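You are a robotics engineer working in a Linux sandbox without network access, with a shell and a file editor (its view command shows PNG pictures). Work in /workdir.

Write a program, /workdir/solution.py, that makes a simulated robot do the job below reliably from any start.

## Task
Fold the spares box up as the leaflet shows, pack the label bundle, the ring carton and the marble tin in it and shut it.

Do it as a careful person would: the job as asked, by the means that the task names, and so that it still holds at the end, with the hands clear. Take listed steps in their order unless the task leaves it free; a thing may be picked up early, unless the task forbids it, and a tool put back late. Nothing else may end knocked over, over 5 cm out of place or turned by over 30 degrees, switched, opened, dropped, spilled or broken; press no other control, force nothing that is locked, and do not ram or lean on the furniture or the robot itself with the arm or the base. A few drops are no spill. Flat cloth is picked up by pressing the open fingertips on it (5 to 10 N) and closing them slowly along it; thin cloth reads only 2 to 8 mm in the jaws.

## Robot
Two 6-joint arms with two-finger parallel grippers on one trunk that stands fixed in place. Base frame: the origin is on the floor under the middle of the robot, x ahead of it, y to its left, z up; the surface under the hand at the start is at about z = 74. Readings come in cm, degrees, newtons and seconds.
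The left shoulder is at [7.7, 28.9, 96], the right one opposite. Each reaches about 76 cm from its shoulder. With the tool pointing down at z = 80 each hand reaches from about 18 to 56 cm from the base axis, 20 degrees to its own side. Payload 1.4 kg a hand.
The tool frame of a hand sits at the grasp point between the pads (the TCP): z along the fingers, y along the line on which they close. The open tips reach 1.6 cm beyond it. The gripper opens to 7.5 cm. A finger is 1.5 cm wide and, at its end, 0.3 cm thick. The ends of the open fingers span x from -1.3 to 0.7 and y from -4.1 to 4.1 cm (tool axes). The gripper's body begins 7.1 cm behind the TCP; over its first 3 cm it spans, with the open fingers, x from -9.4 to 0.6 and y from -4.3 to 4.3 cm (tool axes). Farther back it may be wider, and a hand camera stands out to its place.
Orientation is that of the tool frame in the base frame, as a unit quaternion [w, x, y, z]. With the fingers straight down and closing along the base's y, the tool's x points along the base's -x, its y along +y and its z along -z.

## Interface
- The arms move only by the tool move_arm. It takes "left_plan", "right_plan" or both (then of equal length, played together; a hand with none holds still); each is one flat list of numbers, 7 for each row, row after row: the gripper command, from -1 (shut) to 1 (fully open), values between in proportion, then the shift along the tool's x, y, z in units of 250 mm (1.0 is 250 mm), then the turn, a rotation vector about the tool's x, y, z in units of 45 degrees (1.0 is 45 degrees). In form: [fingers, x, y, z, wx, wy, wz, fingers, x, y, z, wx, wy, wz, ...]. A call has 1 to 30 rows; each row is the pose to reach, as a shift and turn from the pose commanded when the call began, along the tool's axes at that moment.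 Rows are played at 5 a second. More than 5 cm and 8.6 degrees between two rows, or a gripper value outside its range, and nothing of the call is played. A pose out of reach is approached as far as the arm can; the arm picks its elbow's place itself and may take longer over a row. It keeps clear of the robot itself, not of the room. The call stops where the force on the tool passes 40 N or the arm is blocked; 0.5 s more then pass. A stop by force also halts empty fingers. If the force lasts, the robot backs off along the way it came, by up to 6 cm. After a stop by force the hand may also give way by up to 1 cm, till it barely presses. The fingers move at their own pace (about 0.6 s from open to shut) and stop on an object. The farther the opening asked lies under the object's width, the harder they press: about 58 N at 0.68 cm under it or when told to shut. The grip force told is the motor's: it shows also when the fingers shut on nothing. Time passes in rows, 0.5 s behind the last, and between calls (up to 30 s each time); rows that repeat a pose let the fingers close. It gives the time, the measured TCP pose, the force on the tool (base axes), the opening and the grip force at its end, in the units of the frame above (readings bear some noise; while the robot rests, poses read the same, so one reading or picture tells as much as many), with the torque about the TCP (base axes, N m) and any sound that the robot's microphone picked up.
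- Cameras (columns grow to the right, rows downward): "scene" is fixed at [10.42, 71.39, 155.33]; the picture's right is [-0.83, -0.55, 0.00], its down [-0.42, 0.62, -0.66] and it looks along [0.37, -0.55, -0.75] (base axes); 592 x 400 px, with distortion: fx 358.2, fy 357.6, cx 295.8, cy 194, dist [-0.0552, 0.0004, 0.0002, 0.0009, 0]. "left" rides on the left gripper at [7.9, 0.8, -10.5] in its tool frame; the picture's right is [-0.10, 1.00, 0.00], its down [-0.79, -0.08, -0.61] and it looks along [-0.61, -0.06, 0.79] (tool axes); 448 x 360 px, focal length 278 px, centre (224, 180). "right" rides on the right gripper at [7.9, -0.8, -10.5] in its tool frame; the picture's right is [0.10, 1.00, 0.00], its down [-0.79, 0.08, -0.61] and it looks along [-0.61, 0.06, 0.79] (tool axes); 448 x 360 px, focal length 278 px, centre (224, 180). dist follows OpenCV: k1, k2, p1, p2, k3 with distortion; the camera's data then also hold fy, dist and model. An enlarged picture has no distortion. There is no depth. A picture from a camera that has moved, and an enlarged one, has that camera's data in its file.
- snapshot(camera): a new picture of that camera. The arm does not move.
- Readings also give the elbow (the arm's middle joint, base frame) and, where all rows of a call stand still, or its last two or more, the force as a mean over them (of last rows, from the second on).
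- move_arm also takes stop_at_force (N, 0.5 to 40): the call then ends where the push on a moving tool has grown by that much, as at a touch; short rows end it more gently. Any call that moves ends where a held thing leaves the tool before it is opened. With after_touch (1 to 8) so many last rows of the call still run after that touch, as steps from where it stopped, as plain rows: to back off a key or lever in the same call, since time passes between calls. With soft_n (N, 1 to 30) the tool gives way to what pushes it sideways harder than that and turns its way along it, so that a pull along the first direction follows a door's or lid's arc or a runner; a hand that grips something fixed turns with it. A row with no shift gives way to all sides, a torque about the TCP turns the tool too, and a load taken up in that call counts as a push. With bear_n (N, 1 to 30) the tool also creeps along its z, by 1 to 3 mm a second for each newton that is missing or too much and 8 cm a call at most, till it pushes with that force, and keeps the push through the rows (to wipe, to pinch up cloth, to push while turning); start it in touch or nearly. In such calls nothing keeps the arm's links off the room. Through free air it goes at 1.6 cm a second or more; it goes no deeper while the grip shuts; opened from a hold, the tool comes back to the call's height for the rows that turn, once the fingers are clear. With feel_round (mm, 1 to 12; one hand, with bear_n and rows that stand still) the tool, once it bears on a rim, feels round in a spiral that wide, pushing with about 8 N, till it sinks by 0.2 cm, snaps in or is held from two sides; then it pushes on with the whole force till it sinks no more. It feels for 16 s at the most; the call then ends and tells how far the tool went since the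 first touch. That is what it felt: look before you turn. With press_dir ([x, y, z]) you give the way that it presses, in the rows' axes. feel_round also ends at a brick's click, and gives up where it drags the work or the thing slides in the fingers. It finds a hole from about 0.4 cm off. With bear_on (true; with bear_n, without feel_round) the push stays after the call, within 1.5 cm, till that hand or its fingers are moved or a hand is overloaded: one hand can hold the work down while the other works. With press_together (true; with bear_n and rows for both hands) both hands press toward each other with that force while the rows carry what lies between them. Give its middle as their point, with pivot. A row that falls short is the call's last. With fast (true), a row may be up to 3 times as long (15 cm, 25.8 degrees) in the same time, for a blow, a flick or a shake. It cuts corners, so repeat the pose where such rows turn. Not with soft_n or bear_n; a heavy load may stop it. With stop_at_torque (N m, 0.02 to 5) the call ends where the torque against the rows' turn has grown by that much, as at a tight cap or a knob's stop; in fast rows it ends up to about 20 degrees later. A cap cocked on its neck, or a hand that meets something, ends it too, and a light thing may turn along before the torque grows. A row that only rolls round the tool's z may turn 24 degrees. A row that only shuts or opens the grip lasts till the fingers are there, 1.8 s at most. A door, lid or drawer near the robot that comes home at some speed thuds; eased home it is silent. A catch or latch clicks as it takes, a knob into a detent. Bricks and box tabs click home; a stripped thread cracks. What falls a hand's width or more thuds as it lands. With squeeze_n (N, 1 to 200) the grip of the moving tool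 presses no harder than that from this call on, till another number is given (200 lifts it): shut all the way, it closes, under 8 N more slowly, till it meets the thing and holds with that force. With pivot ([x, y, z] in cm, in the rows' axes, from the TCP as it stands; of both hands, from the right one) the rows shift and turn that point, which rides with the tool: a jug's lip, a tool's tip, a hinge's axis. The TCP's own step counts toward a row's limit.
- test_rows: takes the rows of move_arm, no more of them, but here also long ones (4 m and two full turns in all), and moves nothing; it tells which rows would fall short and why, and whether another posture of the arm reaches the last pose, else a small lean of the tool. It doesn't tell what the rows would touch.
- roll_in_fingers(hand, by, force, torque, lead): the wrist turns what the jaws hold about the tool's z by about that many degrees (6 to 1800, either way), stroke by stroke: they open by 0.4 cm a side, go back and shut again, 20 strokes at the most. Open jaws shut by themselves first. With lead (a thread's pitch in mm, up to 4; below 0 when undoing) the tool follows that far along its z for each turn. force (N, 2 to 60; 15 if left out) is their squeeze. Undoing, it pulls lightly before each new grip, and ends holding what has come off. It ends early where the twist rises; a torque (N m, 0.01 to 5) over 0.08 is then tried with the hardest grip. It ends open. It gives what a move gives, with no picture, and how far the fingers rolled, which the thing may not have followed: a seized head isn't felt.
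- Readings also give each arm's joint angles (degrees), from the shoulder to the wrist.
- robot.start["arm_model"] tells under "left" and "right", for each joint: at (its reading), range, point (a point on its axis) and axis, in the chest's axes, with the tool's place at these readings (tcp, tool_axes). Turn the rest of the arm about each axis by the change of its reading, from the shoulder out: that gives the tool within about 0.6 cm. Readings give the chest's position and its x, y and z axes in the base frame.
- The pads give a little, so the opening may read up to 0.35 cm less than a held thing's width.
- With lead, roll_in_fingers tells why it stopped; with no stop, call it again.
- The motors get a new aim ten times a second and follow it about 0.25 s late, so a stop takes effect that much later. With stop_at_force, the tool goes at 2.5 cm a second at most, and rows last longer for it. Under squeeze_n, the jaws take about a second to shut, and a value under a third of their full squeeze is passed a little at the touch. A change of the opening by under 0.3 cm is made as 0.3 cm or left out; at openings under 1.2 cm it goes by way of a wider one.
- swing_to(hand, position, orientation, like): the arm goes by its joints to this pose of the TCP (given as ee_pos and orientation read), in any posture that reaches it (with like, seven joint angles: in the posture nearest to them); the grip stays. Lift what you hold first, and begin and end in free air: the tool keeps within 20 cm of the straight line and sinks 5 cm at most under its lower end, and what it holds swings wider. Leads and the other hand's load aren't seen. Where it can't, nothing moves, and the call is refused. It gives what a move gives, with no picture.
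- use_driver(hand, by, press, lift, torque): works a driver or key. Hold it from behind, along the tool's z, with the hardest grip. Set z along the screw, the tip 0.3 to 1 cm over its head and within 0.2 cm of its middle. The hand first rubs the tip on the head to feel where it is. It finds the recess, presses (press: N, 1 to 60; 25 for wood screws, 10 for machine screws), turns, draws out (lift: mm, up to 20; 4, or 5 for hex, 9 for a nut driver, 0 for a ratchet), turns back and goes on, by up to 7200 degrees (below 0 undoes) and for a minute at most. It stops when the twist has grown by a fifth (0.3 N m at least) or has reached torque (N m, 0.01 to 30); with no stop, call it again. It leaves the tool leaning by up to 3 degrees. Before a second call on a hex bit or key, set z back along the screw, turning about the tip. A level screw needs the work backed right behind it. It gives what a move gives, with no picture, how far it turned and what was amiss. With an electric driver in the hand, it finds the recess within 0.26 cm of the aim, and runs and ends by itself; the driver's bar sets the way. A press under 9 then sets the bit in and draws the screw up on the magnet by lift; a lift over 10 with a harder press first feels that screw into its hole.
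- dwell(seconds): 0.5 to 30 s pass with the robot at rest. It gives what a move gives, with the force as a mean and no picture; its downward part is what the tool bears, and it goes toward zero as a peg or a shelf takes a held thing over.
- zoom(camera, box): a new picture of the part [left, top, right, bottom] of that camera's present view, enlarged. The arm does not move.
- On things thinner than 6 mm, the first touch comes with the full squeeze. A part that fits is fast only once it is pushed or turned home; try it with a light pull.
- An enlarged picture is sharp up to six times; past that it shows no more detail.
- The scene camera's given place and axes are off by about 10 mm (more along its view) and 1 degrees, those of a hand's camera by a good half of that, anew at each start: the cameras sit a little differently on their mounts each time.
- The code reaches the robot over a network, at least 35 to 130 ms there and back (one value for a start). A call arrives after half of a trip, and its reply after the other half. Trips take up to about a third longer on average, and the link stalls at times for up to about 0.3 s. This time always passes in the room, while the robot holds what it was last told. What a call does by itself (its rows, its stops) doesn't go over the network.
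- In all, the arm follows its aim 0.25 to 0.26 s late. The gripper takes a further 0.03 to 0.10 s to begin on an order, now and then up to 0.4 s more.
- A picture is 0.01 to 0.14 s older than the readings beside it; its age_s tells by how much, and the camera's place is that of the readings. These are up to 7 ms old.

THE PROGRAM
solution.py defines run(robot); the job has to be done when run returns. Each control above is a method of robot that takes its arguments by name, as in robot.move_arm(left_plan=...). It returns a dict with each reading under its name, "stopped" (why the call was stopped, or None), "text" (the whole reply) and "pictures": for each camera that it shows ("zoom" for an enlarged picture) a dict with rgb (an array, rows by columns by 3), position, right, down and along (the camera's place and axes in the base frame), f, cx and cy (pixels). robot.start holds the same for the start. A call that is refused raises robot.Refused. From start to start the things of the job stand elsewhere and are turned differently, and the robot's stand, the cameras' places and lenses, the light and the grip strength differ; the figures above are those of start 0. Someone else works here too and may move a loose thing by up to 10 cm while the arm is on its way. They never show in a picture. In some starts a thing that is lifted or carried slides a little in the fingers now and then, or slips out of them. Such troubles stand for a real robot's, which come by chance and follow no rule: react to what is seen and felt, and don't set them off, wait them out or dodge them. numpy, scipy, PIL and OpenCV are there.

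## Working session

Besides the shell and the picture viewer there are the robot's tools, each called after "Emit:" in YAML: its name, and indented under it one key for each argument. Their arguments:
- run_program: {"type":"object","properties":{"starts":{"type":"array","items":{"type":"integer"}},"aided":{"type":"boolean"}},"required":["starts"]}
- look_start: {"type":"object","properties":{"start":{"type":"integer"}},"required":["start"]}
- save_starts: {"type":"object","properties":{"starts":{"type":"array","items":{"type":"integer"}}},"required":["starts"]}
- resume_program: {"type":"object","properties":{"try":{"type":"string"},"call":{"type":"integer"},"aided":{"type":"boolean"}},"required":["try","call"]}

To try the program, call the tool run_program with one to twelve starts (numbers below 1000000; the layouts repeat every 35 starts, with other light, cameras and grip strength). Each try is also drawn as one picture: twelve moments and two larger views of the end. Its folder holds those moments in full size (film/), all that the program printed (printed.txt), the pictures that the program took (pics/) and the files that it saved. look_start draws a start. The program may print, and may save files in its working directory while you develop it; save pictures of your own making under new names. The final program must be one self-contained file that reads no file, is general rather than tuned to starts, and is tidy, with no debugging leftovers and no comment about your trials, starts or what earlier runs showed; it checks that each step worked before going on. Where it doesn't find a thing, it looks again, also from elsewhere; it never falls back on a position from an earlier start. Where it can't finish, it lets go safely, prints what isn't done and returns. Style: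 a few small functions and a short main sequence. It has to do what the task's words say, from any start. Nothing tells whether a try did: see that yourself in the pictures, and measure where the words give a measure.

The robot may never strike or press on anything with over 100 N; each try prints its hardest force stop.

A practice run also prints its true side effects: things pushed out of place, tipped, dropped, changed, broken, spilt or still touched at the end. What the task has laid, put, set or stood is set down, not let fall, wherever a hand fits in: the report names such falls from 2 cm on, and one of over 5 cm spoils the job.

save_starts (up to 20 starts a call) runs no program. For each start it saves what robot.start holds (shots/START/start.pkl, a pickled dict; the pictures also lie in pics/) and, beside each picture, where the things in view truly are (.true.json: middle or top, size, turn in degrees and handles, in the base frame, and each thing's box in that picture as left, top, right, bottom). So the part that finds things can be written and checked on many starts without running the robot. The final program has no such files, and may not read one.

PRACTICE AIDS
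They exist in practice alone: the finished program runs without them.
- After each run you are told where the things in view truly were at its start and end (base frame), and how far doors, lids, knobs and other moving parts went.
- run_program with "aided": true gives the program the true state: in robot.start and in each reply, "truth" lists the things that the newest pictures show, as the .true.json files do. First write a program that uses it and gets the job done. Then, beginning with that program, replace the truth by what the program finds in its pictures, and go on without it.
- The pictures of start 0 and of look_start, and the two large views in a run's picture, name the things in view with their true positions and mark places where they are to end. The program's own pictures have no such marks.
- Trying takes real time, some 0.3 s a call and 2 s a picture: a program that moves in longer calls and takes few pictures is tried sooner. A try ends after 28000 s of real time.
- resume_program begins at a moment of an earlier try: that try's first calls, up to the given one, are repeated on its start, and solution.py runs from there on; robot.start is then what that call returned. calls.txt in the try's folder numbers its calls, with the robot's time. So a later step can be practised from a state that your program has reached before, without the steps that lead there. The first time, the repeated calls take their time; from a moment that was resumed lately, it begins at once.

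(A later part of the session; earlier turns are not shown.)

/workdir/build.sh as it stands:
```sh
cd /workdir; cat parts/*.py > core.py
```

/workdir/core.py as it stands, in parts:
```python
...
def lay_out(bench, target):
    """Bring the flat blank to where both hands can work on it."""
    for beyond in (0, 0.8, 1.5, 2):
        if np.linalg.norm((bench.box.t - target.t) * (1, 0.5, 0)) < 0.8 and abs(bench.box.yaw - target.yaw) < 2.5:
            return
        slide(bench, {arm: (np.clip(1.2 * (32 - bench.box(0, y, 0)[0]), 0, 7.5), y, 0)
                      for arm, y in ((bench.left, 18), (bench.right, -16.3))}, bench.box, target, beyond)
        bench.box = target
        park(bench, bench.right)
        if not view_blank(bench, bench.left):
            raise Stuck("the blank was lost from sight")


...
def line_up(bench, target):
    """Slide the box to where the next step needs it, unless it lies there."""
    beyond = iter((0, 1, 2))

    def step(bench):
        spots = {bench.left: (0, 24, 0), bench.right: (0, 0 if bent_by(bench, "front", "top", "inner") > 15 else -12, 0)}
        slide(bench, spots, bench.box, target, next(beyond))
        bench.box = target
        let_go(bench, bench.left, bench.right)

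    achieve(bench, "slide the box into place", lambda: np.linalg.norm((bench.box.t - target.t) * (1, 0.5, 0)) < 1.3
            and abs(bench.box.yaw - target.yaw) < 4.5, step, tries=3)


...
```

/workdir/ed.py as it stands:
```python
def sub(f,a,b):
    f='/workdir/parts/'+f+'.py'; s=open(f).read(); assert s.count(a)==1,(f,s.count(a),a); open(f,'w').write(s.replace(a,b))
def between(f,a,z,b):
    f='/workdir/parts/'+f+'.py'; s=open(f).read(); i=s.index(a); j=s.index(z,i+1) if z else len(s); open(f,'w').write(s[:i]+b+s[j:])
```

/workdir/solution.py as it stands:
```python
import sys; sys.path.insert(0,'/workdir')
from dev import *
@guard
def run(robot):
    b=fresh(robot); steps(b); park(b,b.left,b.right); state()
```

```bash
cd /workdir; sed -n '/^class Front/,$p' parts/5_fold.py; sed -n '126,150p' runs/135_start23/log.txt | cut -c1-170
```

```text
class Front:
    """The right hand at work on the front wall and its rolled rim; places are (inward, up) from the wall's hinge."""

    def __init__(self, bench, cant):
        self.bench, self.arm, self.cant, self.hinge = bench, bench.right, cant, hinge_frame(bench, "front", 2)

    def at(self, place, lean, width, finger=0, push=(0, 0), step=0.8):
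        R = self.hinge.R @ turn((0, -lean, 0)) @ pointing(90, self.cant, -90)
        return way(self.hinge(place[0], 0, place[1]), R, width, finger, self.hinge.R @ (push[0], 0, push[1]), step)

    def move(self, *route, **options):
        self.bench.move(self.arm, *route, **options)

    @staticmethod
    def on_inner(front, top, inner, length):
        return (0, CARD / 2) + 5.33 * slope(front) + 0.69 * slope(front + top) + length * slope(front + top + inner)

    def pinch_rim(self, front, total):
        """Stand the inner wall up from these angles with the outer finger, till it lies along the pad, and shut the fingers on it."""
        def lifting(total, force=0, back=0, width=OPEN, step=0.6):
            u, z = self.on_inner(front, total - front, 0, 5.2) - np.interp(total, (29, 66), (2.0, 3.3)) * slope(66)
            return self.at((u - back, max(z, 0.6)), 24, width, -1, (force, 0), step)

        total = min(total, 66)
        start = lifting(total, 0, 2.2, step=1.5)
        self.move(start._replace(tool=Frame(t=7 * UP) @ start.tool, step=2.5), start)
        self.move(*[lifting(angle, 4 + 0.1 * (66 - angle)) for angle in (*np.linspace(total, 66, 5), 66)])
        self.move(*[lifting(66, 3, 0, width) for width in (5, 2.5, 0)])
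        self.bench.grip(self.arm, 200)

    def crease_walls(self):
        """With the pinched inner wall, fold the wall's top past square and then the wall up, and let both spring back."""
        def holding(front, top, push=(0, 0), width=0):
            return self.at(self.on_inner(front, top, 0, 1.9), 90 - front - top, width, 0, push)

        self.move(*[holding(0, top, (4, -5)) for top in (70, 85, 100, 113, 113, 113)])
        self.bench.wait(1)
        self.move(*[holding(front, 108 - front / 6 - front, 4.5 * slope(front + 90)) for front in (10, 25, 40, 54, 54, 54)])
        self.move(holding(42, 54, 2 * slope(132)), holding(30, 60), *[holding(30, 60, width=OPEN)] * 4)

    def wall_angle(self):
        u, z = self.hinge.inv(self.arm.tip(-1))[::2]
        return np.degrees(np.arctan2(z - CARD / 2, -u - 0.15))

    def stand_wall(self):
        """Push the wall upright with the outer finger, while the inner one passes over the inner wall."""
        def standing(front, lean, width, force):
            return self.at((0, CARD / 2) + 4.3 * slope(front) - 0.15 * slope(front + 90), lean, width, -1, force * slope(front + 90))

        rest, across = [bent_by(self.bench, name) for name in ("front", "top", "inner")], slope(155)
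        rim = 5.5 * slope(rest[0])
        rim -= np.clip((OPEN - (self.on_inner(*rest, 5.5) - rim) @ across) / 2, 0.5, 1.5) * across
        come_in(self.bench, self.arm, self.at(rim + 7.5 * slope(65), 25, OPEN, -1, step=2), self.at(rim - slope(65), 25, OPEN, -1, step=1.5))
        force, stages = 5.5, [(front, 20 + 0.34 * front) for front in (35, 50, 65, 78, 78) if front > rest[0] - 10]
        self.move(*[standing(front, lean, OPEN, force * front / 88) for front, lean in stages])
        force += np.clip(0.12 * (79 - self.wall_angle()), -2.5, 1.5)
        for attempt in range(4):
            self.move(*[standing(88, 50, OPEN, force)] * 3)
            if self.wall_angle() > 86:
                break
            force += min(0.3 * (90 - self.wall_angle()), 2.5)
        self.move(*[standing(88, 50, width, force) for width in (6.8, 6.1, 6.1)], squeeze_n=200)
        return force

    def roll(self):
        """Take the inner wall down over the ears with the inner finger, while the outer one keeps the wall upright."""
        def rolling(total):
            inner, strain = max(total - 180, 8), np.clip((total - rest) / 33, 0, 1)
            tip = self.on_inner(88, total - 88 - inner, inner, 3.8) - 0.15 * slope(total + 90)
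            span = tip - (-0.4, np.interp(total, (180, 215, 245, 270), (3.8, 2.5, 1.8, 1.5)))
            push = strain * np.interp(total, (180, 190, 215, 260), (5.5, 8, 8, 3)) * slope(np.interp(total, (230, 270), (270, 300)))
            return self.at(tip, bearing(span), np.linalg.norm(span), 1, push + (0.85 * (1 - strain) * need, 0))

        need, rest = self.stand_wall(), 88 + bent_by(self.bench, "top", "inner")
        for stage in ((150, 160, 170), (180, 184), (174, 165), (180, 190, 197), (205, 215), (225, 235), (247, 260)):
            self.bench.work({self.arm: list(map(rolling, (*stage, stage[-1])))})
            if self.arm.width > self.arm.goal.width + 0.8 or self.arm.tip()[2] > self.arm.goal.tool(0, 0, TIP)[2] + 1.8:
                raise Stuck("the inner wall has caught on something")

    def seat_tabs(self):
        """Squeeze the two walls together at their feet, which brings the tabs over their slots, and rock them in."""
        self.bench.work({self.arm: [self.at((1.1, 0.2), 0, 2.9, push=(0, -3))] * 3})
        for lean, squeeze in ((0, 200), (-4, 30), (-4, 14)):
            self.move(*[self.at((0.35, 0.6), lean, 0)] * 6, squeeze_n=squeeze)
        self.move(*[self.at((0.35, 0.8), 0, 2)] * 3, *[self.at((0, 0.8), 0, OPEN)] * 4, squeeze_n=200)
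        self.bench.work({self.arm: [self.at((0, 11), 0, OPEN)]})


def hold_floor(bench):
    hold_down(bench, bench.left, (-2.5, 1.5), 230, 16, 0, 25, 285, (0, -3))


def crease_front(bench):
    front, total = Front(bench, 20), bent_by(bench, "front", "top", "inner")
    hold_floor(bench)
    if total < 14:
        arch_rim(bench)
    else:
        come_in(bench, bench.right, front.at((-9, 12), 24, OPEN, step=2.5))
    front.pinch_rim(bent_by(bench, "front"), max(total, 25))
    front.crease_walls()
    let_go(bench, bench.left, bench.right, height=11)


def roll_front(bench):
    front = Front(bench, 12)
    if bent_by(bench, "front") < 78:
        hold_floor(bench)
        front.roll()
    else:
        press_rim(bench)
        if bench.clicks >= 2:
            return
        come_in(bench, bench.right, front.at((1.1, 8), 0, 5, step=2), front.at((1.1, 1), 0, 5))
    front.seat_tabs()
    let_go(bench, bench.left, bench.right, height=9)


def press_rim(bench):
    """Press the front wall's rim down, so that the tabs go right home."""
    rim, R = bench.box(0, -7.4, 5.7), bench.box.R @ pointing(90)
    park(bench, bench.right)
    come_in(bench, bench.left, way(rim + 3 * UP, R, 5), way(rim + 0.8 * UP, R, 5, step=0.7))
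    for forces in ((5, 10, 16, 22), (25, 28), (31, 34)):
        if forces[0] < 28 or bench.clicks < 2:
            bench.move(bench.left, *[way(rim, R, 5, push=-force * UP) for force in np.repeat(forces, 3)])
    let_go(bench, bench.left, height=10)


NOTE broken off
305 survey m770 38.0,15.7,1.0 front=46(+3) top=50(-55) inner=0(+59)
307 come_in l -3.2,1.7,0.0 e-0.7,0.2,-0.2 F0,5,21 w0.0 
308 come_in r -2.2,-9.3,3.9 e-0.2,-0.2,-0.3 F-3,-4,0 w7.5 
309 stand_wal r -2.3,-5.8,7.3 e-0.3,0.6,0.3 F1,-2,-1 w7.5 fw=82 lfe=87
310 stand_wal r -2.3,-5.5,7.4 e-0.3,0.3,0.1 F-1,-3,1 w7.5 fw=87 lfe=94 rfe=91
311 stand_wal r -2.4,-5.7,7.2 e-0.4,0.5,0.5 F-1,-3,3 w6.1 wt=48 fw=91 lfe=100 rfe=99
312 roll r -2.1,-5.8,4.9 e-0.1,0.2,-0.2 F-2,-2,4 w5.2 wt=74 iw=7 fw=88 lfe=104 ls=84 rfe=95 rs=86
313 roll r -2.1,-5.8,3.9 e-0.1,0.1,-0.6 F-2,-1,5 w5.0 wt=90 iw=10 ls=91 rs=90
314 roll r -2.2,-6.5,4.4 e-0.2,-0.5,-0.9 F3,2,-0 w5.2 wt=89 iw=7 fw=81 lfe=89 ls=88 rfe=89 rs=88
315 roll r -2.3,-6.0,3.4 e-0.3,0.0,-0.4 F-2,-3,7 w4.7 wt=95 iw=14 fw=88 lfe=95 ls=91 rfe=95 rs=92
316 roll r -2.4,-5.9,3.2 e-0.4,0.3,0.3 F-2,-3,10 w4.2 wt=94 iw=23 rfe=94
317 roll r -2.4,-6.5,1.1 e-0.4,0.2,-1.1 F-3,-2,4 w3.2 iw=54 fw=89 wt=97 lfe=90 rfe=90
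318 roll r -2.3,-6.9,1.1 e-0.3,0.5,-0.6 F-4,-5,1 w2.2 iw=67 wt=94
319 seat_tabs r -2.2,-6.8,0.1 e-0.2,-0.0,-0.1 F-2,-2,5 w2.9 iw=76 wt=87 ls=89 rs=89
320 seat_tabs r -1.9,-7.5,0.4 e0.1,0.1,-0.2 F4,6,-1 w0.8 [38.7,15.6 0] fw=90 iw=111 wt=69
321 seat_tabs r -2.2,-7.5,0.3 e-0.2,0.1,-0.3 F-4,-7,0 w0.9 iw=110 wt=70
322 seat_tabs r -2.2,-7.4,0.3 e-0.2,0.1,-0.3 F-3,-4,-1 w0.9 
323 seat_tabs r -2.2,-7.9,0.5 e-0.2,0.0,-0.3 F4,4,-2 w7.5 iw=105 wt=74
324 seat_tabs r -2.1,-8.0,10.7 e-0.1,-0.1,-0.3 F-1,0,-1 w7.5 wt=75 iw=104
325 let_go l -2.9,13.6,9.3 e-0.2,0.0,-0.2 F2,1,-1 w0.0 r -2.2,-17.0,10.6 e0.1,-0.0,-0.1 F3,3,-0 w7.5 
328 survey m702 38.0,15.9,1.0 front=90(+0) top=75(+5) inner=104(-7)
330 come_in l -0.1,-7.4,6.2 e-0.1,0.0,-0.3 F0,-1,2 w5.0 
SOUND heard: click, click
331 press_rim l -0.3,-7.2,4.9 e-0.3,0.2,-0.8 F1,-0,22 w5.0 wt=89 iw=90
```

```bash
cd /workdir; python3 - <<'EOF'
from ed import *
sub('8_job',"iter((0, 1, 2))","iter((0.7, 1.3, 2))")
sub('4_cal',"for beyond in (0, 0.8, 1.5, 2):","for beyond in (0.4, 0.8, 1.5, 2):")
EOF
sh build.sh; cp core.py solution.py; python3 -m pyflakes solution.py 2>/dev/null; python3 -c "import solution"; rm -rf tmp/parts_136; cp -r parts tmp/parts_136
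```

```text
(no output)
```

Emit:
run_program:
  starts: [30,31,32,33,34,45,47,48,52,53]

```text
start 30: the program ran to its end; ended at 1099 s after 493 calls; force stops 0; side effects: none; picture: runs/136_start30/film.png
truly, at the start (base frame, cm): spares box middle [49.0, 13.3, 74.1], turned 11.0 degrees; label bundle middle [66.4, -19.8, 74.9], turned 64.0 degrees; spares box inside top [49.0, 13.5, 74.3], turned 11.0 degrees; ring carton middle [53.3, -21.2, 75.0], turned 82.0 degrees; marble tin middle [39.7, -20.9, 75.0], turned -105.0 degrees; spindle gear middle [43.9, -33.5, 77.5], turned -90.0 degrees; spares box left side middle [36.4, 10.8, 74.1], turned to 0.0 degrees (shut 90.0, open 0.0); spares box left back ear middle [34.4, 21.1, 74.1], turned to 0.0 degrees (shut 90.0, open 0.0); spares box left front ear middle [38.5, 0.5, 74.1], turned to -0.0 degrees (shut 90.0, open 0.0); spindle gear middle [52.4, -33.5, 77.5], turned -90.0 degrees; big gear middle [34.4, -41.5, 77.0], turned -90.0 degrees; spares box inner wall middle [52.2, -2.9, 74.1], turned to -0.0 degrees (shut 90.0, open 0.0); spares box wall top middle [51.7, 0.0, 74.1], turned to -0.0 degrees (shut 90.0, open 0.0); spares box left lid wing middle [33.4, 31.5, 74.1], turned to 0.0 degrees (shut 90.0, open 0.0); spares box back wall middle [46.9, 23.7, 74.1], turned to -0.0 degrees (shut 90.0, open 0.0); idler gear middle [45.4, -42.5, 75.4], turned -90.0 degrees
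truly, at the end (base frame, cm): big gear middle [34.4, -41.5, 77.0], turned -90.0 degrees; spindle gear middle [43.9, -33.5, 77.5], turned -90.0 degrees; idler gear middle [45.4, -42.5, 75.4], turned -90.0 degrees; filling nozzle middle [38.4, 58.0, 76.5], turned -90.0 degrees; spindle gear middle [52.4, -33.5, 77.5], turned -90.0 degrees; filling nozzle middle [45.9, 58.0, 76.5], turned -90.0 degrees; spares box back wall middle [38.2, 12.0, 76.8], turned to 87.8 degrees (shut 90.0, open 0.0); spares box wall top middle [38.2, -3.6, 79.5], turned to 89.3 degrees (shut 90.0, open 0.0); filling nozzle middle [53.4, 58.0, 76.5], turned -90.0 degrees; crank middle [59.4, -43.4, 77.8], turned -90.0 degrees; crank rest middle [59.4, -43.5, 75.4], turned -90.0 degrees; spares box inner wall middle [38.2, -3.3, 76.9], turned to 90.0 degrees (shut 90.0, open 0.0); gear guard middle [35.4, -66.0, 75.2], turned -90.0 degrees; spares box lid middle [38.2, 4.7, 79.1], turned to 94.8 degrees (shut 90.0, open 0.0); spares box left lid wing middle [28.6, 4.4, 77.1], turned to 94.9 degrees (shut 90.0, open 0.0); spares box left side middle [28.0, 4.0, 76.8], turned to 89.7 degrees (shut 90.0, open 0.0)
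truly, parts that move: spares box left side turns from 90 (shut) to 0 (open) degrees: 0 at the start, -0.4 to 146.9 on the way, 89.7 at the end; spares box left back ear turns from 90 (shut) to 0 (open) degrees: 0 at the start, -27.9 to 165.1 on the way, 89.5 at the end; spares box left front ear turns from 90 (shut) to 0 (open) degrees: -0 at the start, -27.9 to 147 on the way, 89.6 at the end; spares box inner wall turns from 90 (shut) to 0 (open) degrees: -0 at the start, -1.7 to 109.8 on the way, 90 at the end; spares box wall top turns from 90 (shut) to 0 (open) degrees: -0 at the start, -0.1 to 105.4 on the way, 89.3 at the end; spares box left lid wing turns from 90 (shut) to 0 (open) degrees: 0 at the start, 0 to 167.1 on the way, 94.9 at the end; spares box back wall turns from 90 (shut) to 0 (open) degrees: -0 at the start, -1.4 to 90.5 on the way, 87.8 at the end; spares box lid turns from 90 (shut) to 0 (open) degrees: 0 at the start, -0.5 to 94.8 on the way, 94.8 at the end

start 31: the program ran to its end; ended at 1178 s after 516 calls; force stops 0; side effects: none; picture: runs/136_start31/film.png
truly, at the start (base frame, cm): spares box middle [48.6, 17.6, 74.1], turned -12.0 degrees; label bundle middle [61.8, -5.6, 74.9], turned 144.0 degrees; spares box inside top [48.7, 17.8, 74.3], turned -12.0 degrees; ring carton middle [50.2, -11.3, 75.0], turned -179.0 degrees; marble tin middle [34.4, -7.9, 75.0], turned 82.0 degrees; spares box left side middle [36.1, 20.3, 74.1], turned to 0.0 degrees (shut 90.0, open 0.0); spares box left front ear middle [33.9, 10.0, 74.1], turned to -0.0 degrees (shut 90.0, open 0.0); spares box left back ear middle [38.3, 30.5, 74.1], turned to 0.0 degrees (shut 90.0, open 0.0); spares box front wall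 middle [46.4, 7.3, 74.1], turned to -0.0 degrees (shut 90.0, open 0.0); spares box back wall middle [50.8, 27.9, 74.1], turned to -0.0 degrees (shut 90.0, open 0.0); spares box wall top middle [45.8, 4.3, 74.1], turned to -0.0 degrees (shut 90.0, open 0.0); spares box inner wall middle [45.2, 1.5, 74.1], turned to -0.0 degrees (shut 90.0, open 0.0); big gear middle [39.4, -31.5, 77.0], turned -90.0 degrees; spares box left lid wing middle [41.5, 40.5, 74.1], turned to 0.0 degrees (shut 90.0, open 0.0); gear guard middle [40.4, -56.0, 75.2], turned -90.0 degrees; spares box lid middle [52.9, 37.8, 74.1], turned to 0.0 degrees (shut 90.0, open 0.0)
truly, at the end (base frame, cm): big gear middle [39.4, -31.5, 77.0], turned -90.0 degrees; spindle gear middle [48.9, -23.5, 77.5], turned -90.0 degrees; idler gear middle [50.4, -32.5, 75.4], turned -90.0 degrees; gear guard middle [40.4, -56.0, 75.2], turned -90.0 degrees; spindle gear middle [57.4, -23.5, 77.5], turned -90.0 degrees; spares box back wall middle [40.7, 12.3, 76.8], turned to 87.8 degrees (shut 90.0, open 0.0); spares box wall top middle [39.4, -3.3, 79.5], turned to 89.0 degrees (shut 90.0, open 0.0); spares box inner wall middle [39.5, -2.9, 76.9], turned to 90.3 degrees (shut 90.0, open 0.0); crank middle [64.4, -33.4, 77.8], turned -90.0 degrees; crank rest middle [64.4, -33.5, 75.4], turned -90.0 degrees; spares box left lid wing middle [30.6, 5.5, 77.1], turned to 95.6 degrees (shut 90.0, open 0.0); spares box lid middle [40.1, 5.0, 79.1], turned to 94.8 degrees (shut 90.0, open 0.0); spares box left side middle [29.9, 5.1, 76.8], turned to 89.7 degrees (shut 90.0, open 0.0); filling nozzle middle [58.4, 68.0, 76.5], turned -90.0 degrees
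truly, parts that move: spares box left side turns from 90 (shut) to 0 (open) degrees: 0 at the start, -4.5 to 147.6 on the way, 89.7 at the end; spares box left front ear turns from 90 (shut) to 0 (open) degrees: -0 at the start, -30.5 to 146.4 on the way, 89.6 at the end; spares box left back ear turns from 90 (shut) to 0 (open) degrees: 0 at the start, -30.4 to 166.6 on the way, 89.6 at the end; spares box front wall turns from 90 (shut) to 0 (open) degrees: -0 at the start, -0.1 to 91.9 on the way, 89.5 at the end; spares box back wall turns from 90 (shut) to 0 (open) degrees: -0 at the start, -3.5 to 90.5 on the way, 87.8 at the end; spares box wall top turns from 90 (shut) to 0 (open) degrees: -0 at the start, -0.1 to 102.1 on the way, 89 at the end; spares box inner wall turns from 90 (shut) to 0 (open) degrees: -0 at the start, -2.1 to 109.6 on the way, 90.3 at the end; spares box left lid wing turns from 90 (shut) to 0 (open) degrees: 0 at the start, -9.6 to 168.1 on the way, 95.6 at the end

start 32: the program ran to its end; ended at 1149 s after 489 calls; force stops 0; side effects: none; picture: runs/136_start32/film.png
truly, at the start (base frame, cm): spares box middle [43.0, 5.8, 74.1], turned 22.0 degrees; label bundle middle [61.3, -17.5, 74.9], turned 29.0 degrees; spares box inside top [43.0, 6.0, 74.3], turned 22.0 degrees; ring carton middle [45.2, -25.4, 75.0], turned 69.0 degrees; marble tin middle [33.8, -17.7, 75.0], turned 147.0 degrees; spares box left back ear middle [27.2, 10.8, 74.1], turned to 0.0 degrees (shut 90.0, open 0.0); spares box left side middle [31.1, 1.0, 74.1], turned to 0.0 degrees (shut 90.0, open 0.0); spares box left front ear middle [35.1, -8.7, 74.1], turned to -0.0 degrees (shut 90.0, open 0.0); spares box back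 wall middle [39.0, 15.6, 74.1], turned to -0.0 degrees (shut 90.0, open 0.0); spindle gear middle [43.9, -33.5, 77.5], turned -90.0 degrees; spares box left lid wing middle [24.3, 20.8, 74.1], turned to 0.0 degrees (shut 90.0, open 0.0); spares box lid middle [35.3, 24.9, 74.1], turned to -0.0 degrees (shut 90.0, open 0.0); spares box inner wall middle [49.2, -9.5, 74.1], turned to -0.0 degrees (shut 90.0, open 0.0); spares box wall top middle [48.1, -6.7, 74.1], turned to -0.0 degrees (shut 90.0, open 0.0); spares box front wall middle [47.0, -4.0, 74.1], turned to -0.0 degrees (shut 90.0, open 0.0); spindle gear middle [52.4, -33.5, 77.5], turned -90.0 degrees
truly, at the end (base frame, cm): big gear middle [34.4, -41.5, 77.0], turned -90.0 degrees; spindle gear middle [43.9, -33.5, 77.5], turned -90.0 degrees; idler gear middle [45.4, -42.5, 75.4], turned -90.0 degrees; spindle gear middle [52.4, -33.5, 77.5], turned -90.0 degrees; filling nozzle middle [45.9, 58.0, 76.5], turned -90.0 degrees; crank middle [59.4, -43.4, 77.8], turned -90.0 degrees; spares box back wall middle [39.5, 12.3, 76.8], turned to 87.8 degrees (shut 90.0, open 0.0); filling nozzle middle [53.4, 58.0, 76.5], turned -90.0 degrees; spares box wall top middle [39.5, -3.3, 79.5], turned to 89.2 degrees (shut 90.0, open 0.0); crank rest middle [59.4, -43.5, 75.4], turned -90.0 degrees; spares box inner wall middle [39.5, -3.0, 76.9], turned to 90.1 degrees (shut 90.0, open 0.0); gear guard middle [35.4, -66.0, 75.2], turned -90.0 degrees; spares box lid middle [39.5, 5.0, 79.1], turned to 94.8 degrees (shut 90.0, open 0.0); star knob middle [62.4, 58.0, 76.3], turned -90.0 degrees; spares box left side middle [29.3, 4.2, 76.8], turned to 89.7 degrees (shut 90.0, open 0.0); star knob middle [62.4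, 65.5, 76.3], turned -90.0 degrees
truly, parts that move: spares box left back ear turns from 90 (shut) to 0 (open) degrees: 0 at the start, -29.5 to 163.8 on the way, 89.5 at the end; spares box left side turns from 90 (shut) to 0 (open) degrees: 0 at the start, 0 to 147.3 on the way, 89.7 at the end; spares box left front ear turns from 90 (shut) to 0 (open) degrees: -0 at the start, -29.5 to 150.5 on the way, 89.6 at the end; spares box back wall turns from 90 (shut) to 0 (open) degrees: -0 at the start, -0.9 to 90.5 on the way, 87.8 at the end; spares box left lid wing turns from 90 (shut) to 0 (open) degrees: 0 at the start, 0 to 164.5 on the way, 95.2 at the end; spares box lid turns from 90 (shut) to 0 (open) degrees: -0 at the start, -0.6 to 94.8 on the way, 94.8 at the end; spares box inner wall turns from 90 (shut) to 0 (open) degrees: -0 at the start, -1.2 to 109.7 on the way, 90.1 at the end; spares box wall top turns from 90 (shut) to 0 (open) degrees: -0 at the start, -0.1 to 102 on the way, 89.2 at the end

start 33: the program ran to its end; ended at 331 s after 241 calls; force stops 1, the hardest at 40 N; side effects: sp marbles on the floor; sp labels on the floor; sp marbles was dropped, not set down; sp labels was dropped, not set down; picture: runs/136_start33/film.png
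truly, at the start (base frame, cm): spares box middle [49.3, 30.2, 74.1], turned 12.0 degrees; label bundle middle [43.5, 3.0, 74.9], turned 169.0 degrees; spares box inside top [49.2, 30.4, 74.3], turned 12.0 degrees; ring carton middle [60.3, -0.6, 75.0], turned -7.0 degrees; spares box left side middle [36.7, 27.6, 74.1], turned to 0.0 degrees (shut 90.0, open 0.0); spares box left front ear middle [38.9, 17.3, 74.1], turned to -0.0 degrees (shut 90.0, open 0.0); big gear middle [44.4, -31.5, 77.0], turned -90.0 degrees; spares box left back ear middle [34.6, 37.9, 74.1], turned to 0.0 degrees (shut 90.0, open 0.0); gear guard middle [45.4, -56.0, 75.2], turned -90.0 degrees; idler gear middle [55.4, -32.5, 75.4], turned -90.0 degrees; spares box front wall middle [51.4, 19.8, 74.1], turned to -0.0 degrees (shut 90.0, open 0.0); spares box wall top middle [52.0, 16.9, 74.1], turned to -0.0 degrees (shut 90.0, open 0.0); spares box back wall middle [47.1, 40.6, 74.1], turned to 0.0 degrees (shut 90.0, open 0.0); spares box inner wall middle [52.6, 14.0, 74.1], turned to 0.0 degrees (shut 90.0, open 0.0); spares box left lid wing middle [33.5, 48.3, 74.1], turned to 0.0 degrees (shut 90.0, open 0.0); spindle gear middle [53.9, -23.5, 77.5], turned -90.0 degrees
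truly, at the end (base frame, cm): spares box middle [41.1, 17.6, 74.2], turned 9.0 degrees; spares box inside top [41.1, 17.8, 74.3], turned 9.0 degrees; ring carton middle [57.3, -6.3, 75.0], turned -8.0 degrees; spares box left lid wing middle [26.2, 36.4, 74.2], turned to 0.0 degrees (shut 90.0, open 0.0); spares box lid middle [37.9, 38.0, 74.1], turned to 0.0 degrees (shut 90.0, open 0.0); spares box lid flap middle [36.4, 47.4, 74.2], turned to 0.0 degrees (shut 90.0, open 0.0); big gear middle [44.4, -31.5, 77.0], turned -90.0 degrees; spares box back wall middle [39.5, 28.0, 74.2], turned to -0.0 degrees (shut 90.0, open 0.0); spares box left back ear middle [26.8, 25.9, 74.2], turned to 0.0 degrees (shut 90.0, open 0.0); spares box right lid wing middle [49.4, 40.1, 74.2], turned to 0.0 degrees (shut 90.0, open 0.0); spindle gear middle [53.9, -23.5, 77.5], turned -90.0 degrees; idler gear middle [55.4, -32.5, 75.4], turned -90.0 degrees; spares box right back ear middle [52.1, 30.0, 74.2], turned to 0.0 degrees (shut 90.0, open 0.0); spares box left side middle [28.5, 15.6, 74.2], turned to 0.0 degrees (shut 90.0, open 0.0); gear guard middle [45.4, -56.0, 75.2], turned -90.0 degrees; spares box right side middle [53.8, 19.6, 74.2], turned to 0.0 degrees (shut 90.0, open 0.0)
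truly, parts that move: spares box left side turns from 90 (shut) to 0 (open) degrees: 0 at the start, 0 to 0 on the way, 0 at the end; spares box left front ear turns from 90 (shut) to 0 (open) degrees: -0 at the start, -0 to -0 on the way, 0 at the end; spares box left back ear turns from 90 (shut) to 0 (open) degrees: 0 at the start, 0 to 0 on the way, 0 at the end; spares box front wall turns from 90 (shut) to 0 (open) degrees: -0 at the start, -0 to -0 on the way, -0 at the end; spares box wall top turns from 90 (shut) to 0 (open) degrees: -0 at the start, -0 to -0 on the way, -0 at the end; spares box back wall turns from 90 (shut) to 0 (open) degrees: 0 at the start, 0 to 0 on the way, -0 at the end; spares box inner wall turns from 90 (shut) to 0 (open) degrees: 0 at the start, 0 to 0 on the way, 0 at the end; spares box left lid wing turns from 90 (shut) to 0 (open) degrees: 0 at the start, 0 to 0 on the way, 0 at the end
A step was broken off: the marble tin wasn't found
A step was broken off: the label bundle wasn't found
Stopped: stopped in row 6 (right hand): the force on the tool passed its limit at 40 N (the readings are from after the stop); the commanded pose is now the measured one. Not done: lay the blank out, stand the sides up, fold the ears in, roll the front wall over, fold the lid up, pack the three things, shut the box.

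start 34: the program ran to its end; ended at 1087 s after 452 calls; force stops 0; side effects: none; picture: runs/136_start34/film.png
truly, at the start (base frame, cm): spares box middle [37.4, 14.3, 74.1], turned -1.0 degrees; label bundle middle [49.9, -19.5, 74.9], turned -167.0 degrees; spares box inside top [37.4, 14.5, 74.3], turned -1.0 degrees; ring carton middle [32.7, -21.4, 75.0], turned -22.0 degrees; marble tin middle [41.8, -11.2, 75.0], turned -167.0 degrees; spares box back wall middle [37.6, 24.9, 74.1], turned to 0.0 degrees (shut 90.0, open 0.0); spares box left side middle [24.6, 14.6, 74.1], turned to -0.0 degrees (shut 90.0, open 0.0); spares box front wall middle [37.1, 3.7, 74.1], turned to -0.0 degrees (shut 90.0, open 0.0); spares box left back ear middle [24.8, 25.1, 74.1], turned to 0.0 degrees (shut 90.0, open 0.0); big gear middle [24.4, -36.5, 77.0], turned -90.0 degrees; spares box right side middle [50.2, 14.0, 74.1], turned to -0.0 degrees (shut 90.0, open 0.0); spares box wall top middle [37.1, 0.7, 74.1], turned to -0.0 degrees (shut 90.0, open 0.0); spares box right back ear middle [50.4, 24.5, 74.1], turned to 0.0 degrees (shut 90.0, open 0.0); spares box left front ear middle [24.3, 4.1, 74.1], turned to -0.0 degrees (shut 90.0, open 0.0); idler gear middle [35.4, -37.5, 75.4], turned -90.0 degrees; spares box lid middle [37.9, 34.9, 74.1], turned to 0.0 degrees (shut 90.0, open 0.0)
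truly, at the end (base frame, cm): spindle gear middle [33.9, -28.5, 77.5], turned -90.0 degrees; big gear middle [24.4, -36.5, 77.0], turned -90.0 degrees; idler gear middle [35.4, -37.5, 75.4], turned -90.0 degrees; spindle gear middle [42.4, -28.5, 77.5], turned -90.0 degrees; crank middle [49.4, -38.4, 77.8], turned -90.0 degrees; crank rest middle [49.4, -38.5, 75.4], turned -90.0 degrees; filling nozzle middle [28.4, 63.0, 76.5], turned -90.0 degrees; filling nozzle middle [35.9, 63.0, 76.5], turned -90.0 degrees; spares box back wall middle [36.7, 11.6, 76.8], turned to 88.5 degrees (shut 90.0, open 0.0); filling nozzle middle [43.4, 63.0, 76.5], turned -90.0 degrees; gear guard middle [25.4, -61.0, 75.2], turned -90.0 degrees; spares box wall top middle [36.3, -4.0, 79.5], turned to 88.8 degrees (shut 90.0, open 0.0); spares box inner wall middle [36.3, -3.6, 76.9], turned to 90.5 degrees (shut 90.0, open 0.0); star knob middle [52.4, 63.0, 76.3], turned -90.0 degrees; leaflet middle [63.3, 24.5, 87.3], turned -89.0 degrees; spares box lid middle [36.5, 4.2, 79.1], turned to 94.1 degrees (shut 90.0, open 0.0)
truly, parts that move: spares box back wall turns from 90 (shut) to 0 (open) degrees: 0 at the start, -0.7 to 90.5 on the way, 88.5 at the end; spares box left side turns from 90 (shut) to 0 (open) degrees: -0 at the start, -0 to 145 on the way, 89.6 at the end; spares box front wall turns from 90 (shut) to 0 (open) degrees: -0 at the start, -0.1 to 92.2 on the way, 89.5 at the end; spares box left back ear turns from 90 (shut) to 0 (open) degrees: 0 at the start, -23.8 to 163.7 on the way, 89.5 at the end; spares box right side turns from 90 (shut) to 0 (open) degrees: -0 at the start, -0 to 145.8 on the way, 89.6 at the end; spares box wall top turns from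 90 (shut) to 0 (open) degrees: -0 at the start, -0.1 to 105.5 on the way, 88.8 at the end; spares box right back ear turns from 90 (shut) to 0 (open) degrees: 0 at the start, -25.8 to 168 on the way, 89.5 at the end; spares box left front ear turns from 90 (shut) to 0 (open) degrees: -0 at the start, -23.8 to 150.3 on the way, 89.6 at the end
A step was broken off: stopped in row 13 (right hand): the held thing left the tool; the commanded pose is now the measured one

start 45: the program ran to its end; ended at 1130 s after 481 calls; force stops 0; side effects: none; picture: runs/136_start45/film.png
truly, at the start (base frame, cm): spares box middle [34.5, 15.0, 74.1], turned -10.0 degrees; label bundle middle [48.7, -7.5, 74.9], turned 27.0 degrees; spares box inside top [34.5, 15.2, 74.3], turned -10.0 degrees; ring carton middle [53.7, 4.1, 75.0], turned -112.0 degrees; spares box back wall middle [36.3, 25.4, 74.1], turned to -0.0 degrees (shut 90.0, open 0.0); spindle gear middle [33.9, -18.5, 77.5], turned -90.0 degrees; spares box right side middle [47.1, 12.8, 74.1], turned to 0.0 degrees (shut 90.0, open 0.0); spares box front wall middle [32.7, 4.6, 74.1], turned to -0.0 degrees (shut 90.0, open 0.0); spares box left side middle [21.9, 17.2, 74.1], turned to 0.0 degrees (shut 90.0, open 0.0); spindle gear middle [42.4, -18.5, 77.5], turned -90.0 degrees; spares box inner wall middle [31.7, -1.3, 74.1], turned to -0.0 degrees (shut 90.0, open 0.0); spares box right back ear middle [48.9, 23.2, 74.1], turned to 0.0 degrees (shut 90.0, open 0.0); spares box wall top middle [32.2, 1.6, 74.1], turned to -0.0 degrees (shut 90.0, open 0.0); spares box left back ear middle [23.7, 27.5, 74.1], turned to 0.0 degrees (shut 90.0, open 0.0); spares box right front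 ear middle [45.3, 2.5, 74.1], turned to -0.0 degrees (shut 90.0, open 0.0); spares box left front ear middle [20.1, 6.8, 74.1], turned to -0.0 degrees (shut 90.0, open 0.0)
truly, at the end (base frame, cm): big gear middle [24.4, -26.5, 77.0], turned -90.0 degrees; idler gear middle [35.4, -27.5, 75.4], turned -90.0 degrees; spindle gear middle [34.1, -18.8, 77.5], turned -91.0 degrees; crank middle [49.4, -28.4, 77.8], turned -90.0 degrees; gear guard middle [25.4, -51.0, 75.2], turned -90.0 degrees; spindle gear middle [42.4, -18.5, 77.5], turned -90.0 degrees; crank rest middle [49.4, -28.5, 75.4], turned -90.0 degrees; spares box back wall middle [38.4, 13.9, 76.8], turned to 87.8 degrees (shut 90.0, open 0.0); spares box wall top middle [37.0, -1.7, 79.5], turned to 87.5 degrees (shut 90.0, open 0.0); spares box left lid wing middle [28.1, 7.2, 77.1], turned to 91.4 degrees (shut 90.0, open 0.0); spares box lid middle [37.8, 6.6, 79.1], turned to 94.8 degrees (shut 90.0, open 0.0); spares box left side middle [27.6, 6.8, 76.8], turned to 89.7 degrees (shut 90.0, open 0.0); spares box inner wall middle [37.1, -1.3, 76.9], turned to 91.8 degrees (shut 90.0, open 0.0); filling nozzle middle [35.9, 73.0, 76.5], turned -90.0 degrees; filling nozzle middle [43.4, 73.0, 76.5], turned -90.0 degrees; star knob middle [52.4, 73.0, 76.3], turned -90.0 degrees
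truly, parts that move: spares box back wall turns from 90 (shut) to 0 (open) degrees: -0 at the start, -0.3 to 90.5 on the way, 87.8 at the end; spares box right side turns from 90 (shut) to 0 (open) degrees: 0 at the start, 0 to 147.1 on the way, 89.7 at the end; spares box front wall turns from 90 (shut) to 0 (open) degrees: -0 at the start, -0 to 90.4 on the way, 89.5 at the end; spares box left side turns from 90 (shut) to 0 (open) degrees: 0 at the start, 0 to 145.9 on the way, 89.7 at the end; spares box inner wall turns from 90 (shut) to 0 (open) degrees: -0 at the start, -0 to 109.6 on the way, 91.8 at the end; spares box right back ear turns from 90 (shut) to 0 (open) degrees: 0 at the start, -28.3 to 160.9 on the way, 89.6 at the end; spares box wall top turns from 90 (shut) to 0 (open) degrees: -0 at the start, -0.1 to 103.4 on the way, 87.5 at the end; spares box left back ear turns from 90 (shut) to 0 (open) degrees: 0 at the start, -26.5 to 168.6 on the way, 89.9 at the end

start 47: the program ran to its end; ended at 1016 s after 415 calls; force stops 0; side effects: none; picture: runs/136_start47/film.png
truly, at the start (base frame, cm): spares box middle [37.0, 8.7, 74.1], turned -16.0 degrees; label bundle middle [49.8, -15.4, 74.9], turned -49.0 degrees; spares box inside top [37.1, 8.8, 74.3], turned -16.0 degrees; ring carton middle [26.5, -29.8, 75.0], turned 70.0 degrees; marble tin middle [33.3, -19.5, 75.0], turned 25.0 degrees; spares box left front ear middle [21.8, 2.2, 74.1], turned to -0.0 degrees (shut 90.0, open 0.0); spares box left side middle [24.7, 12.3, 74.1], turned to 0.0 degrees (shut 90.0, open 0.0); spindle gear middle [38.9, -33.5, 77.5], turned -90.0 degrees; spares box front wall middle [34.0, -1.5, 74.1], turned to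 -0.0 degrees (shut 90.0, open 0.0); spares box wall top middle [33.2, -4.3, 74.1], turned to -0.0 degrees (shut 90.0, open 0.0); spares box inner wall middle [32.4, -7.2, 74.1], turned to -0.0 degrees (shut 90.0, open 0.0); spindle gear middle [47.4, -33.5, 77.5], turned -90.0 degrees; spares box left back ear middle [27.7, 22.4, 74.1], turned to 0.0 degrees (shut 90.0, open 0.0); big gear middle [29.4, -41.5, 77.0], turned -90.0 degrees; spares box back wall middle [40.0, 18.8, 74.1], turned to -0.0 degrees (shut 90.0, open 0.0); spares box right front ear middle [46.3, -5.0, 74.1], turned to -0.0 degrees (shut 90.0, open 0.0)
truly, at the end (base frame, cm): spindle gear middle [38.9, -33.5, 77.5], turned -90.0 degrees; big gear middle [29.4, -41.5, 77.0], turned -90.0 degrees; idler gear middle [40.4, -42.5, 75.4], turned -90.0 degrees; spindle gear middle [47.4, -33.5, 77.5], turned -90.0 degrees; crank middle [54.4, -43.4, 77.8], turned -90.0 degrees; filling nozzle middle [48.4, 58.0, 76.5], turned -90.0 degrees; crank rest middle [54.4, -43.5, 75.4], turned -90.0 degrees; spares box back wall middle [38.7, 12.3, 76.8], turned to 87.8 degrees (shut 90.0, open 0.0); spares box wall top middle [38.6, -3.3, 79.5], turned to 89.3 degrees (shut 90.0, open 0.0); spares box inner wall middle [38.6, -3.0, 76.9], turned to 89.9 degrees (shut 90.0, open 0.0); star knob middle [57.4, 58.0, 76.3], turned -90.0 degrees; gear guard middle [30.4, -66.0, 75.2], turned -90.0 degrees; spares box lid middle [38.7, 5.0, 79.1], turned to 94.8 degrees (shut 90.0, open 0.0); spares box left side middle [28.5, 4.3, 76.8], turned to 89.7 degrees (shut 90.0, open 0.0)
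truly, parts that move: spares box left front ear turns from 90 (shut) to 0 (open) degrees: -0 at the start, -27.9 to 148.6 on the way, 89.6 at the end; spares box left side turns from 90 (shut) to 0 (open) degrees: 0 at the start, 0 to 146.9 on the way, 89.7 at the end; spares box front wall turns from 90 (shut) to 0 (open) degrees: -0 at the start, -0 to 91.9 on the way, 89.5 at the end; spares box wall top turns from 90 (shut) to 0 (open) degrees: -0 at the start, -0.1 to 104.1 on the way, 89.3 at the end; spares box inner wall turns from 90 (shut) to 0 (open) degrees: -0 at the start, -1.4 to 110.2 on the way, 89.9 at the end; spares box left back ear turns from 90 (shut) to 0 (open) degrees: 0 at the start, -27.9 to 162 on the way, 89.6 at the end; spares box back wall turns from 90 (shut) to 0 (open) degrees: -0 at the start, -1.2 to 90.5 on the way, 87.8 at the end; spares box right front ear turns from 90 (shut) to 0 (open) degrees: -0 at the start, -20.1 to 157.3 on the way, 89.6 at the end

start 48: the program ran to its end; ended at 1648 s after 608 calls; force stops 0; side effects: none; picture: runs/136_start48/film.png
truly, at the start (base frame, cm): spares box middle [38.7, 3.5, 74.1], turned 2.0 degrees; label bundle middle [53.8, -29.9, 74.9], turned -55.0 degrees; spares box inside top [38.7, 3.7, 74.3], turned 2.0 degrees; ring carton middle [40.6, -26.4, 75.0], turned 0.0 degrees; marble tin middle [29.0, -20.8, 75.0], turned -78.0 degrees; spares box left side middle [25.9, 3.0, 74.1], turned to 0.0 degrees (shut 90.0, open 0.0); spares box left front ear middle [26.3, -7.5, 74.1], turned to -0.0 degrees (shut 90.0, open 0.0); spindle gear middle [38.9, -38.5, 77.5], turned -90.0 degrees; spares box inner wall middle [39.4, -13.0, 74.1],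 turned to -0.0 degrees (shut 90.0, open 0.0); spares box left back ear middle [25.6, 13.5, 74.1], turned to 0.0 degrees (shut 90.0, open 0.0); spares box front wall middle [39.1, -7.1, 74.1], turned to -0.0 degrees (shut 90.0, open 0.0); spares box wall top middle [39.3, -10.1, 74.1], turned to -0.0 degrees (shut 90.0, open 0.0); spindle gear middle [47.4, -38.5, 77.5], turned -90.0 degrees; spares box back wall middle [38.3, 14.1, 74.1], turned to -0.0 degrees (shut 90.0, open 0.0); big gear middle [29.4, -46.5, 77.0], turned -90.0 degrees; idler gear middle [40.4, -47.5, 75.4], turned -90.0 degrees
truly, at the end (base frame, cm): spares box middle [35.2, 1.9, 74.1], turned 0.0 degrees; spindle gear middle [38.9, -38.5, 77.5], turned -90.0 degrees; big gear middle [29.4, -46.5, 77.0], turned -90.0 degrees; idler gear middle [40.4, -47.5, 75.4], turned -90.0 degrees; filling nozzle middle [40.9, 53.0, 76.5], turned -90.0 degrees; spindle gear middle [47.4, -38.5, 77.5], turned -90.0 degrees; filling nozzle middle [48.4, 53.0, 76.5], turned -90.0 degrees; spares box wall top middle [35.2, -5.7, 79.5], turned to 87.1 degrees (shut 90.0, open 0.0); spares box back wall middle [35.3, 9.9, 76.8], turned to 87.7 degrees (shut 90.0, open 0.0); crank middle [54.4, -48.4, 77.8], turned -90.0 degrees; spares box inner wall middle [35.2, -5.3, 76.9], turned to 92.2 degrees (shut 90.0, open 0.0); crank rest middle [54.4, -48.5, 75.4], turned -90.0 degrees; star knob middle [57.4, 53.0, 76.3], turned -90.0 degrees; spares box left back ear middle [24.0, 7.1, 77.1], turned to 146.6 degrees (shut 90.0, open 0.0); spares box left front ear middle [24.0, -3.1, 77.1], turned to 146.7 degrees (shut 90.0, open 0.0); spares box lid middle [35.2, 2.6, 79.4], turned to 92.5 degrees (shut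 90.0, open 0.0)
truly, parts that move: spares box left side turns from 90 (shut) to 0 (open) degrees: 0 at the start, 0 to 147.4 on the way, 38.7 at the end; spares box left front ear turns from 90 (shut) to 0 (open) degrees: -0 at the start, -29.5 to 151.8 on the way, 146.7 at the end; spares box inner wall turns from 90 (shut) to 0 (open) degrees: -0 at the start, -0 to 111.1 on the way, 92.2 at the end; spares box left back ear turns from 90 (shut) to 0 (open) degrees: 0 at the start, -29.4 to 164.3 on the way, 146.6 at the end; spares box front wall turns from 90 (shut) to 0 (open) degrees: -0 at the start, -0.1 to 92.9 on the way, 89.4 at the end; spares box wall top turns from 90 (shut) to 0 (open) degrees: -0 at the start, -0.2 to 91.6 on the way, 87.1 at the end; spares box back wall turns from 90 (shut) to 0 (open) degrees: -0 at the start, -0.5 to 90.6 on the way, 87.7 at the end; spares box lid turns from 90 (shut) to 0 (open) degrees: 0 at the start, -0.6 to 92.5 on the way, 92.5 at the end
A step was broken off: stopped in row 12 (right hand): the arm was blocked; the commanded pose is now the measured one
A step was broken off: stopped in row 12 (right hand): the arm was blocked; the commanded pose is now the measured one
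A step was broken off: the inner wall has caught on something

start 52: the program ran to its end; ended at 1053 s after 433 calls; force stops 0; side effects: none; picture: runs/136_start52/film.png
truly, at the start (base frame, cm): spares box middle [37.7, 15.2, 74.1], turned -9.0 degrees; label bundle middle [38.2, -11.5, 74.9], turned -142.0 degrees; spares box inside top [37.8, 15.3, 74.3], turned -9.0 degrees; ring carton middle [27.7, -28.0, 75.0], turned -120.0 degrees; marble tin middle [27.5, -10.7, 75.0], turned -42.0 degrees; spares box inner wall middle [35.1, -1.1, 74.1], turned to 0.0 degrees (shut 90.0, open 0.0); spares box left side middle [25.1, 17.2, 74.1], turned to 0.0 degrees (shut 90.0, open 0.0); spares box wall top middle [35.6, 1.8, 74.1], turned to -0.0 degrees (shut 90.0, open 0.0); spares box left front ear middle [23.4, 6.8, 74.1], turned to -0.0 degrees (shut 90.0, open 0.0); spares box front wall middle [36.1, 4.7, 74.1], turned to -0.0 degrees (shut 90.0, open 0.0); spares box left back ear middle [26.7, 27.5, 74.1], turned to 0.0 degrees (shut 90.0, open 0.0); spares box back wall middle [39.4, 25.6, 74.1], turned to 0.0 degrees (shut 90.0, open 0.0); spares box right front ear middle [48.7, 2.8, 74.1], turned to -0.0 degrees (shut 90.0, open 0.0); spares box right side middle [50.4, 13.2, 74.1], turned to 0.0 degrees (shut 90.0, open 0.0); spares box left lid wing middle [29.4, 37.7, 74.1], turned to 0.0 degrees (shut 90.0, open 0.0); spares box lid middle [40.9, 35.6, 74.1], turned to 0.0 degrees (shut 90.0, open 0.0)
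truly, at the end (base frame, cm): spindle gear middle [38.9, -38.5, 77.5], turned -90.0 degrees; big gear middle [29.4, -46.5, 77.0], turned -90.0 degrees; filling nozzle middle [33.4, 53.0, 76.5], turned -90.0 degrees; spindle gear middle [47.4, -38.5, 77.5], turned -90.0 degrees; filling nozzle middle [40.9, 53.0, 76.5], turned -90.0 degrees; idler gear middle [40.4, -47.5, 75.4], turned -90.0 degrees; filling nozzle middle [48.4, 53.0, 76.5], turned -90.0 degrees; check valve middle [34.4, 61.5, 75.6], turned -90.0 degrees; check valve middle [40.4, 61.5, 75.6], turned -90.0 degrees; valve rack middle [40.4, 61.5, 74.8], turned -90.0 degrees; crank middle [54.4, -48.4, 77.8], turned -90.0 degrees; check valve middle [46.4, 61.5, 75.6], turned -90.0 degrees; crank rest middle [54.4, -48.5, 75.4], turned -90.0 degrees; spares box back wall middle [39.4, 12.6, 76.8], turned to 87.8 degrees (shut 90.0, open 0.0); star knob middle [57.4, 53.0, 76.3], turned -90.0 degrees; spares box wall top middle [38.7, -3.0, 79.5], turned to 88.3 degrees (shut 90.0, open 0.0)
truly, parts that move: spares box inner wall turns from 90 (shut) to 0 (open) degrees: 0 at the start, -0.5 to 110.1 on the way, 90.9 at the end; spares box left side turns from 90 (shut) to 0 (open) degrees: 0 at the start, 0 to 145.8 on the way, 89.7 at the end; spares box wall top turns from 90 (shut) to 0 (open) degrees: -0 at the start, -0.1 to 103.2 on the way, 88.3 at the end; spares box left front ear turns from 90 (shut) to 0 (open) degrees: -0 at the start, -26.2 to 147.6 on the way, 89.6 at the end; spares box front wall turns from 90 (shut) to 0 (open) degrees: -0 at the start, -0 to 91.3 on the way, 89.5 at the end; spares box left back ear turns from 90 (shut) to 0 (open) degrees: 0 at the start, -26.1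 to 169 on the way, 89.8 at the end; spares box back wall turns from 90 (shut) to 0 (open) degrees: 0 at the start, -0.6 to 90.5 on the way, 87.8 at the end; spares box right front ear turns from 90 (shut) to 0 (open) degrees: -0 at the start, -27.4 to 160.7 on the way, 89.6 at the end

start 53: the program ran to its end; ended at 1119 s after 464 calls; force stops 0; side effects: none; picture: runs/136_start53/film.png
truly, at the start (base frame, cm): spares box middle [41.4, 16.7, 74.1], turned -11.0 degrees; label bundle middle [52.2, -9.1, 74.9], turned 108.0 degrees; spares box inside top [41.4, 16.9, 74.3], turned -11.0 degrees; ring carton middle [63.0, -6.3, 75.0], turned -70.0 degrees; marble tin middle [31.9, -14.9, 75.0], turned -10.0 degrees; spares box inner wall middle [38.3, 0.5, 74.1], turned to -0.0 degrees (shut 90.0, open 0.0); spares box left side middle [28.8, 19.1, 74.1], turned to 0.0 degrees (shut 90.0, open 0.0); spares box wall top middle [38.8, 3.4, 74.1], turned to -0.0 degrees (shut 90.0, open 0.0); spares box left front ear middle [26.8, 8.8, 74.1], turned to -0.0 degrees (shut 90.0, open 0.0); spindle gear middle [43.9, -23.5, 77.5], turned -90.0 degrees; spares box front wall middle [39.4, 6.3, 74.1], turned to -0.0 degrees (shut 90.0, open 0.0); spares box left back ear middle [30.8, 29.4, 74.1], turned to 0.0 degrees (shut 90.0, open 0.0); big gear middle [34.4, -31.5, 77.0], turned -90.0 degrees; spares box back wall middle [43.4, 27.1, 74.1], turned to -0.0 degrees (shut 90.0, open 0.0); spindle gear middle [52.4, -23.5, 77.5], turned -90.0 degrees; spares box right front ear middle [52.0, 4.0, 74.1], turned to -0.0 degrees (shut 90.0, open 0.0)
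truly, at the end (base frame, cm): big gear middle [34.4, -31.5, 77.0], turned -90.0 degrees; spindle gear middle [43.9, -23.5, 77.5], turned -90.0 degrees; idler gear middle [45.4, -32.5, 75.4], turned -90.0 degrees; gear guard middle [35.4, -56.0, 75.2], turned -90.0 degrees; spares box back wall middle [37.9, 12.9, 76.8], turned to 87.8 degrees (shut 90.0, open 0.0); crank middle [59.4, -33.4, 77.8], turned -90.0 degrees; crank rest middle [59.4, -33.5, 75.4], turned -90.0 degrees; spares box wall top middle [38.0, -2.7, 79.5], turned to 89.8 degrees (shut 90.0, open 0.0); spares box inner wall middle [38.0, -2.3, 76.8], turned to 89.5 degrees (shut 90.0, open 0.0); filling nozzle middle [45.9, 68.0, 76.5], turned -90.0 degrees; spares box lid middle [37.9, 5.6, 79.1], turned to 94.8 degrees (shut 90.0, open 0.0); spares box left side middle [27.8, 4.9, 76.8], turned to 89.7 degrees (shut 90.0, open 0.0); filling nozzle middle [53.4, 68.0, 76.5], turned -90.0 degrees
truly, parts that move: spares box inner wall turns from 90 (shut) to 0 (open) degrees: -0 at the start, -1.2 to 109.7 on the way, 89.5 at the end; spares box left side turns from 90 (shut) to 0 (open) degrees: 0 at the start, 0 to 146.8 on the way, 89.7 at the end; spares box wall top turns from 90 (shut) to 0 (open) degrees: -0 at the start, -0.1 to 103.4 on the way, 89.8 at the end; spares box left front ear turns from 90 (shut) to 0 (open) degrees: -0 at the start, -27.9 to 146.9 on the way, 89.6 at the end; spares box front wall turns from 90 (shut) to 0 (open) degrees: -0 at the start, -0 to 92.2 on the way, 89.5 at the end; spares box left back ear turns from 90 (shut) to 0 (open) degrees: 0 at the start, -27.9 to 170.1 on the way, 89.5 at the end; spares box back wall turns from 90 (shut) to 0 (open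) degrees: -0 at the start, -4 to 90.5 on the way, 87.8 at the end; spares box right front ear turns from 90 (shut) to 0 (open) degrees: -0 at the start, -23.2 to 161.2 on the way, 89.6 at the end
```

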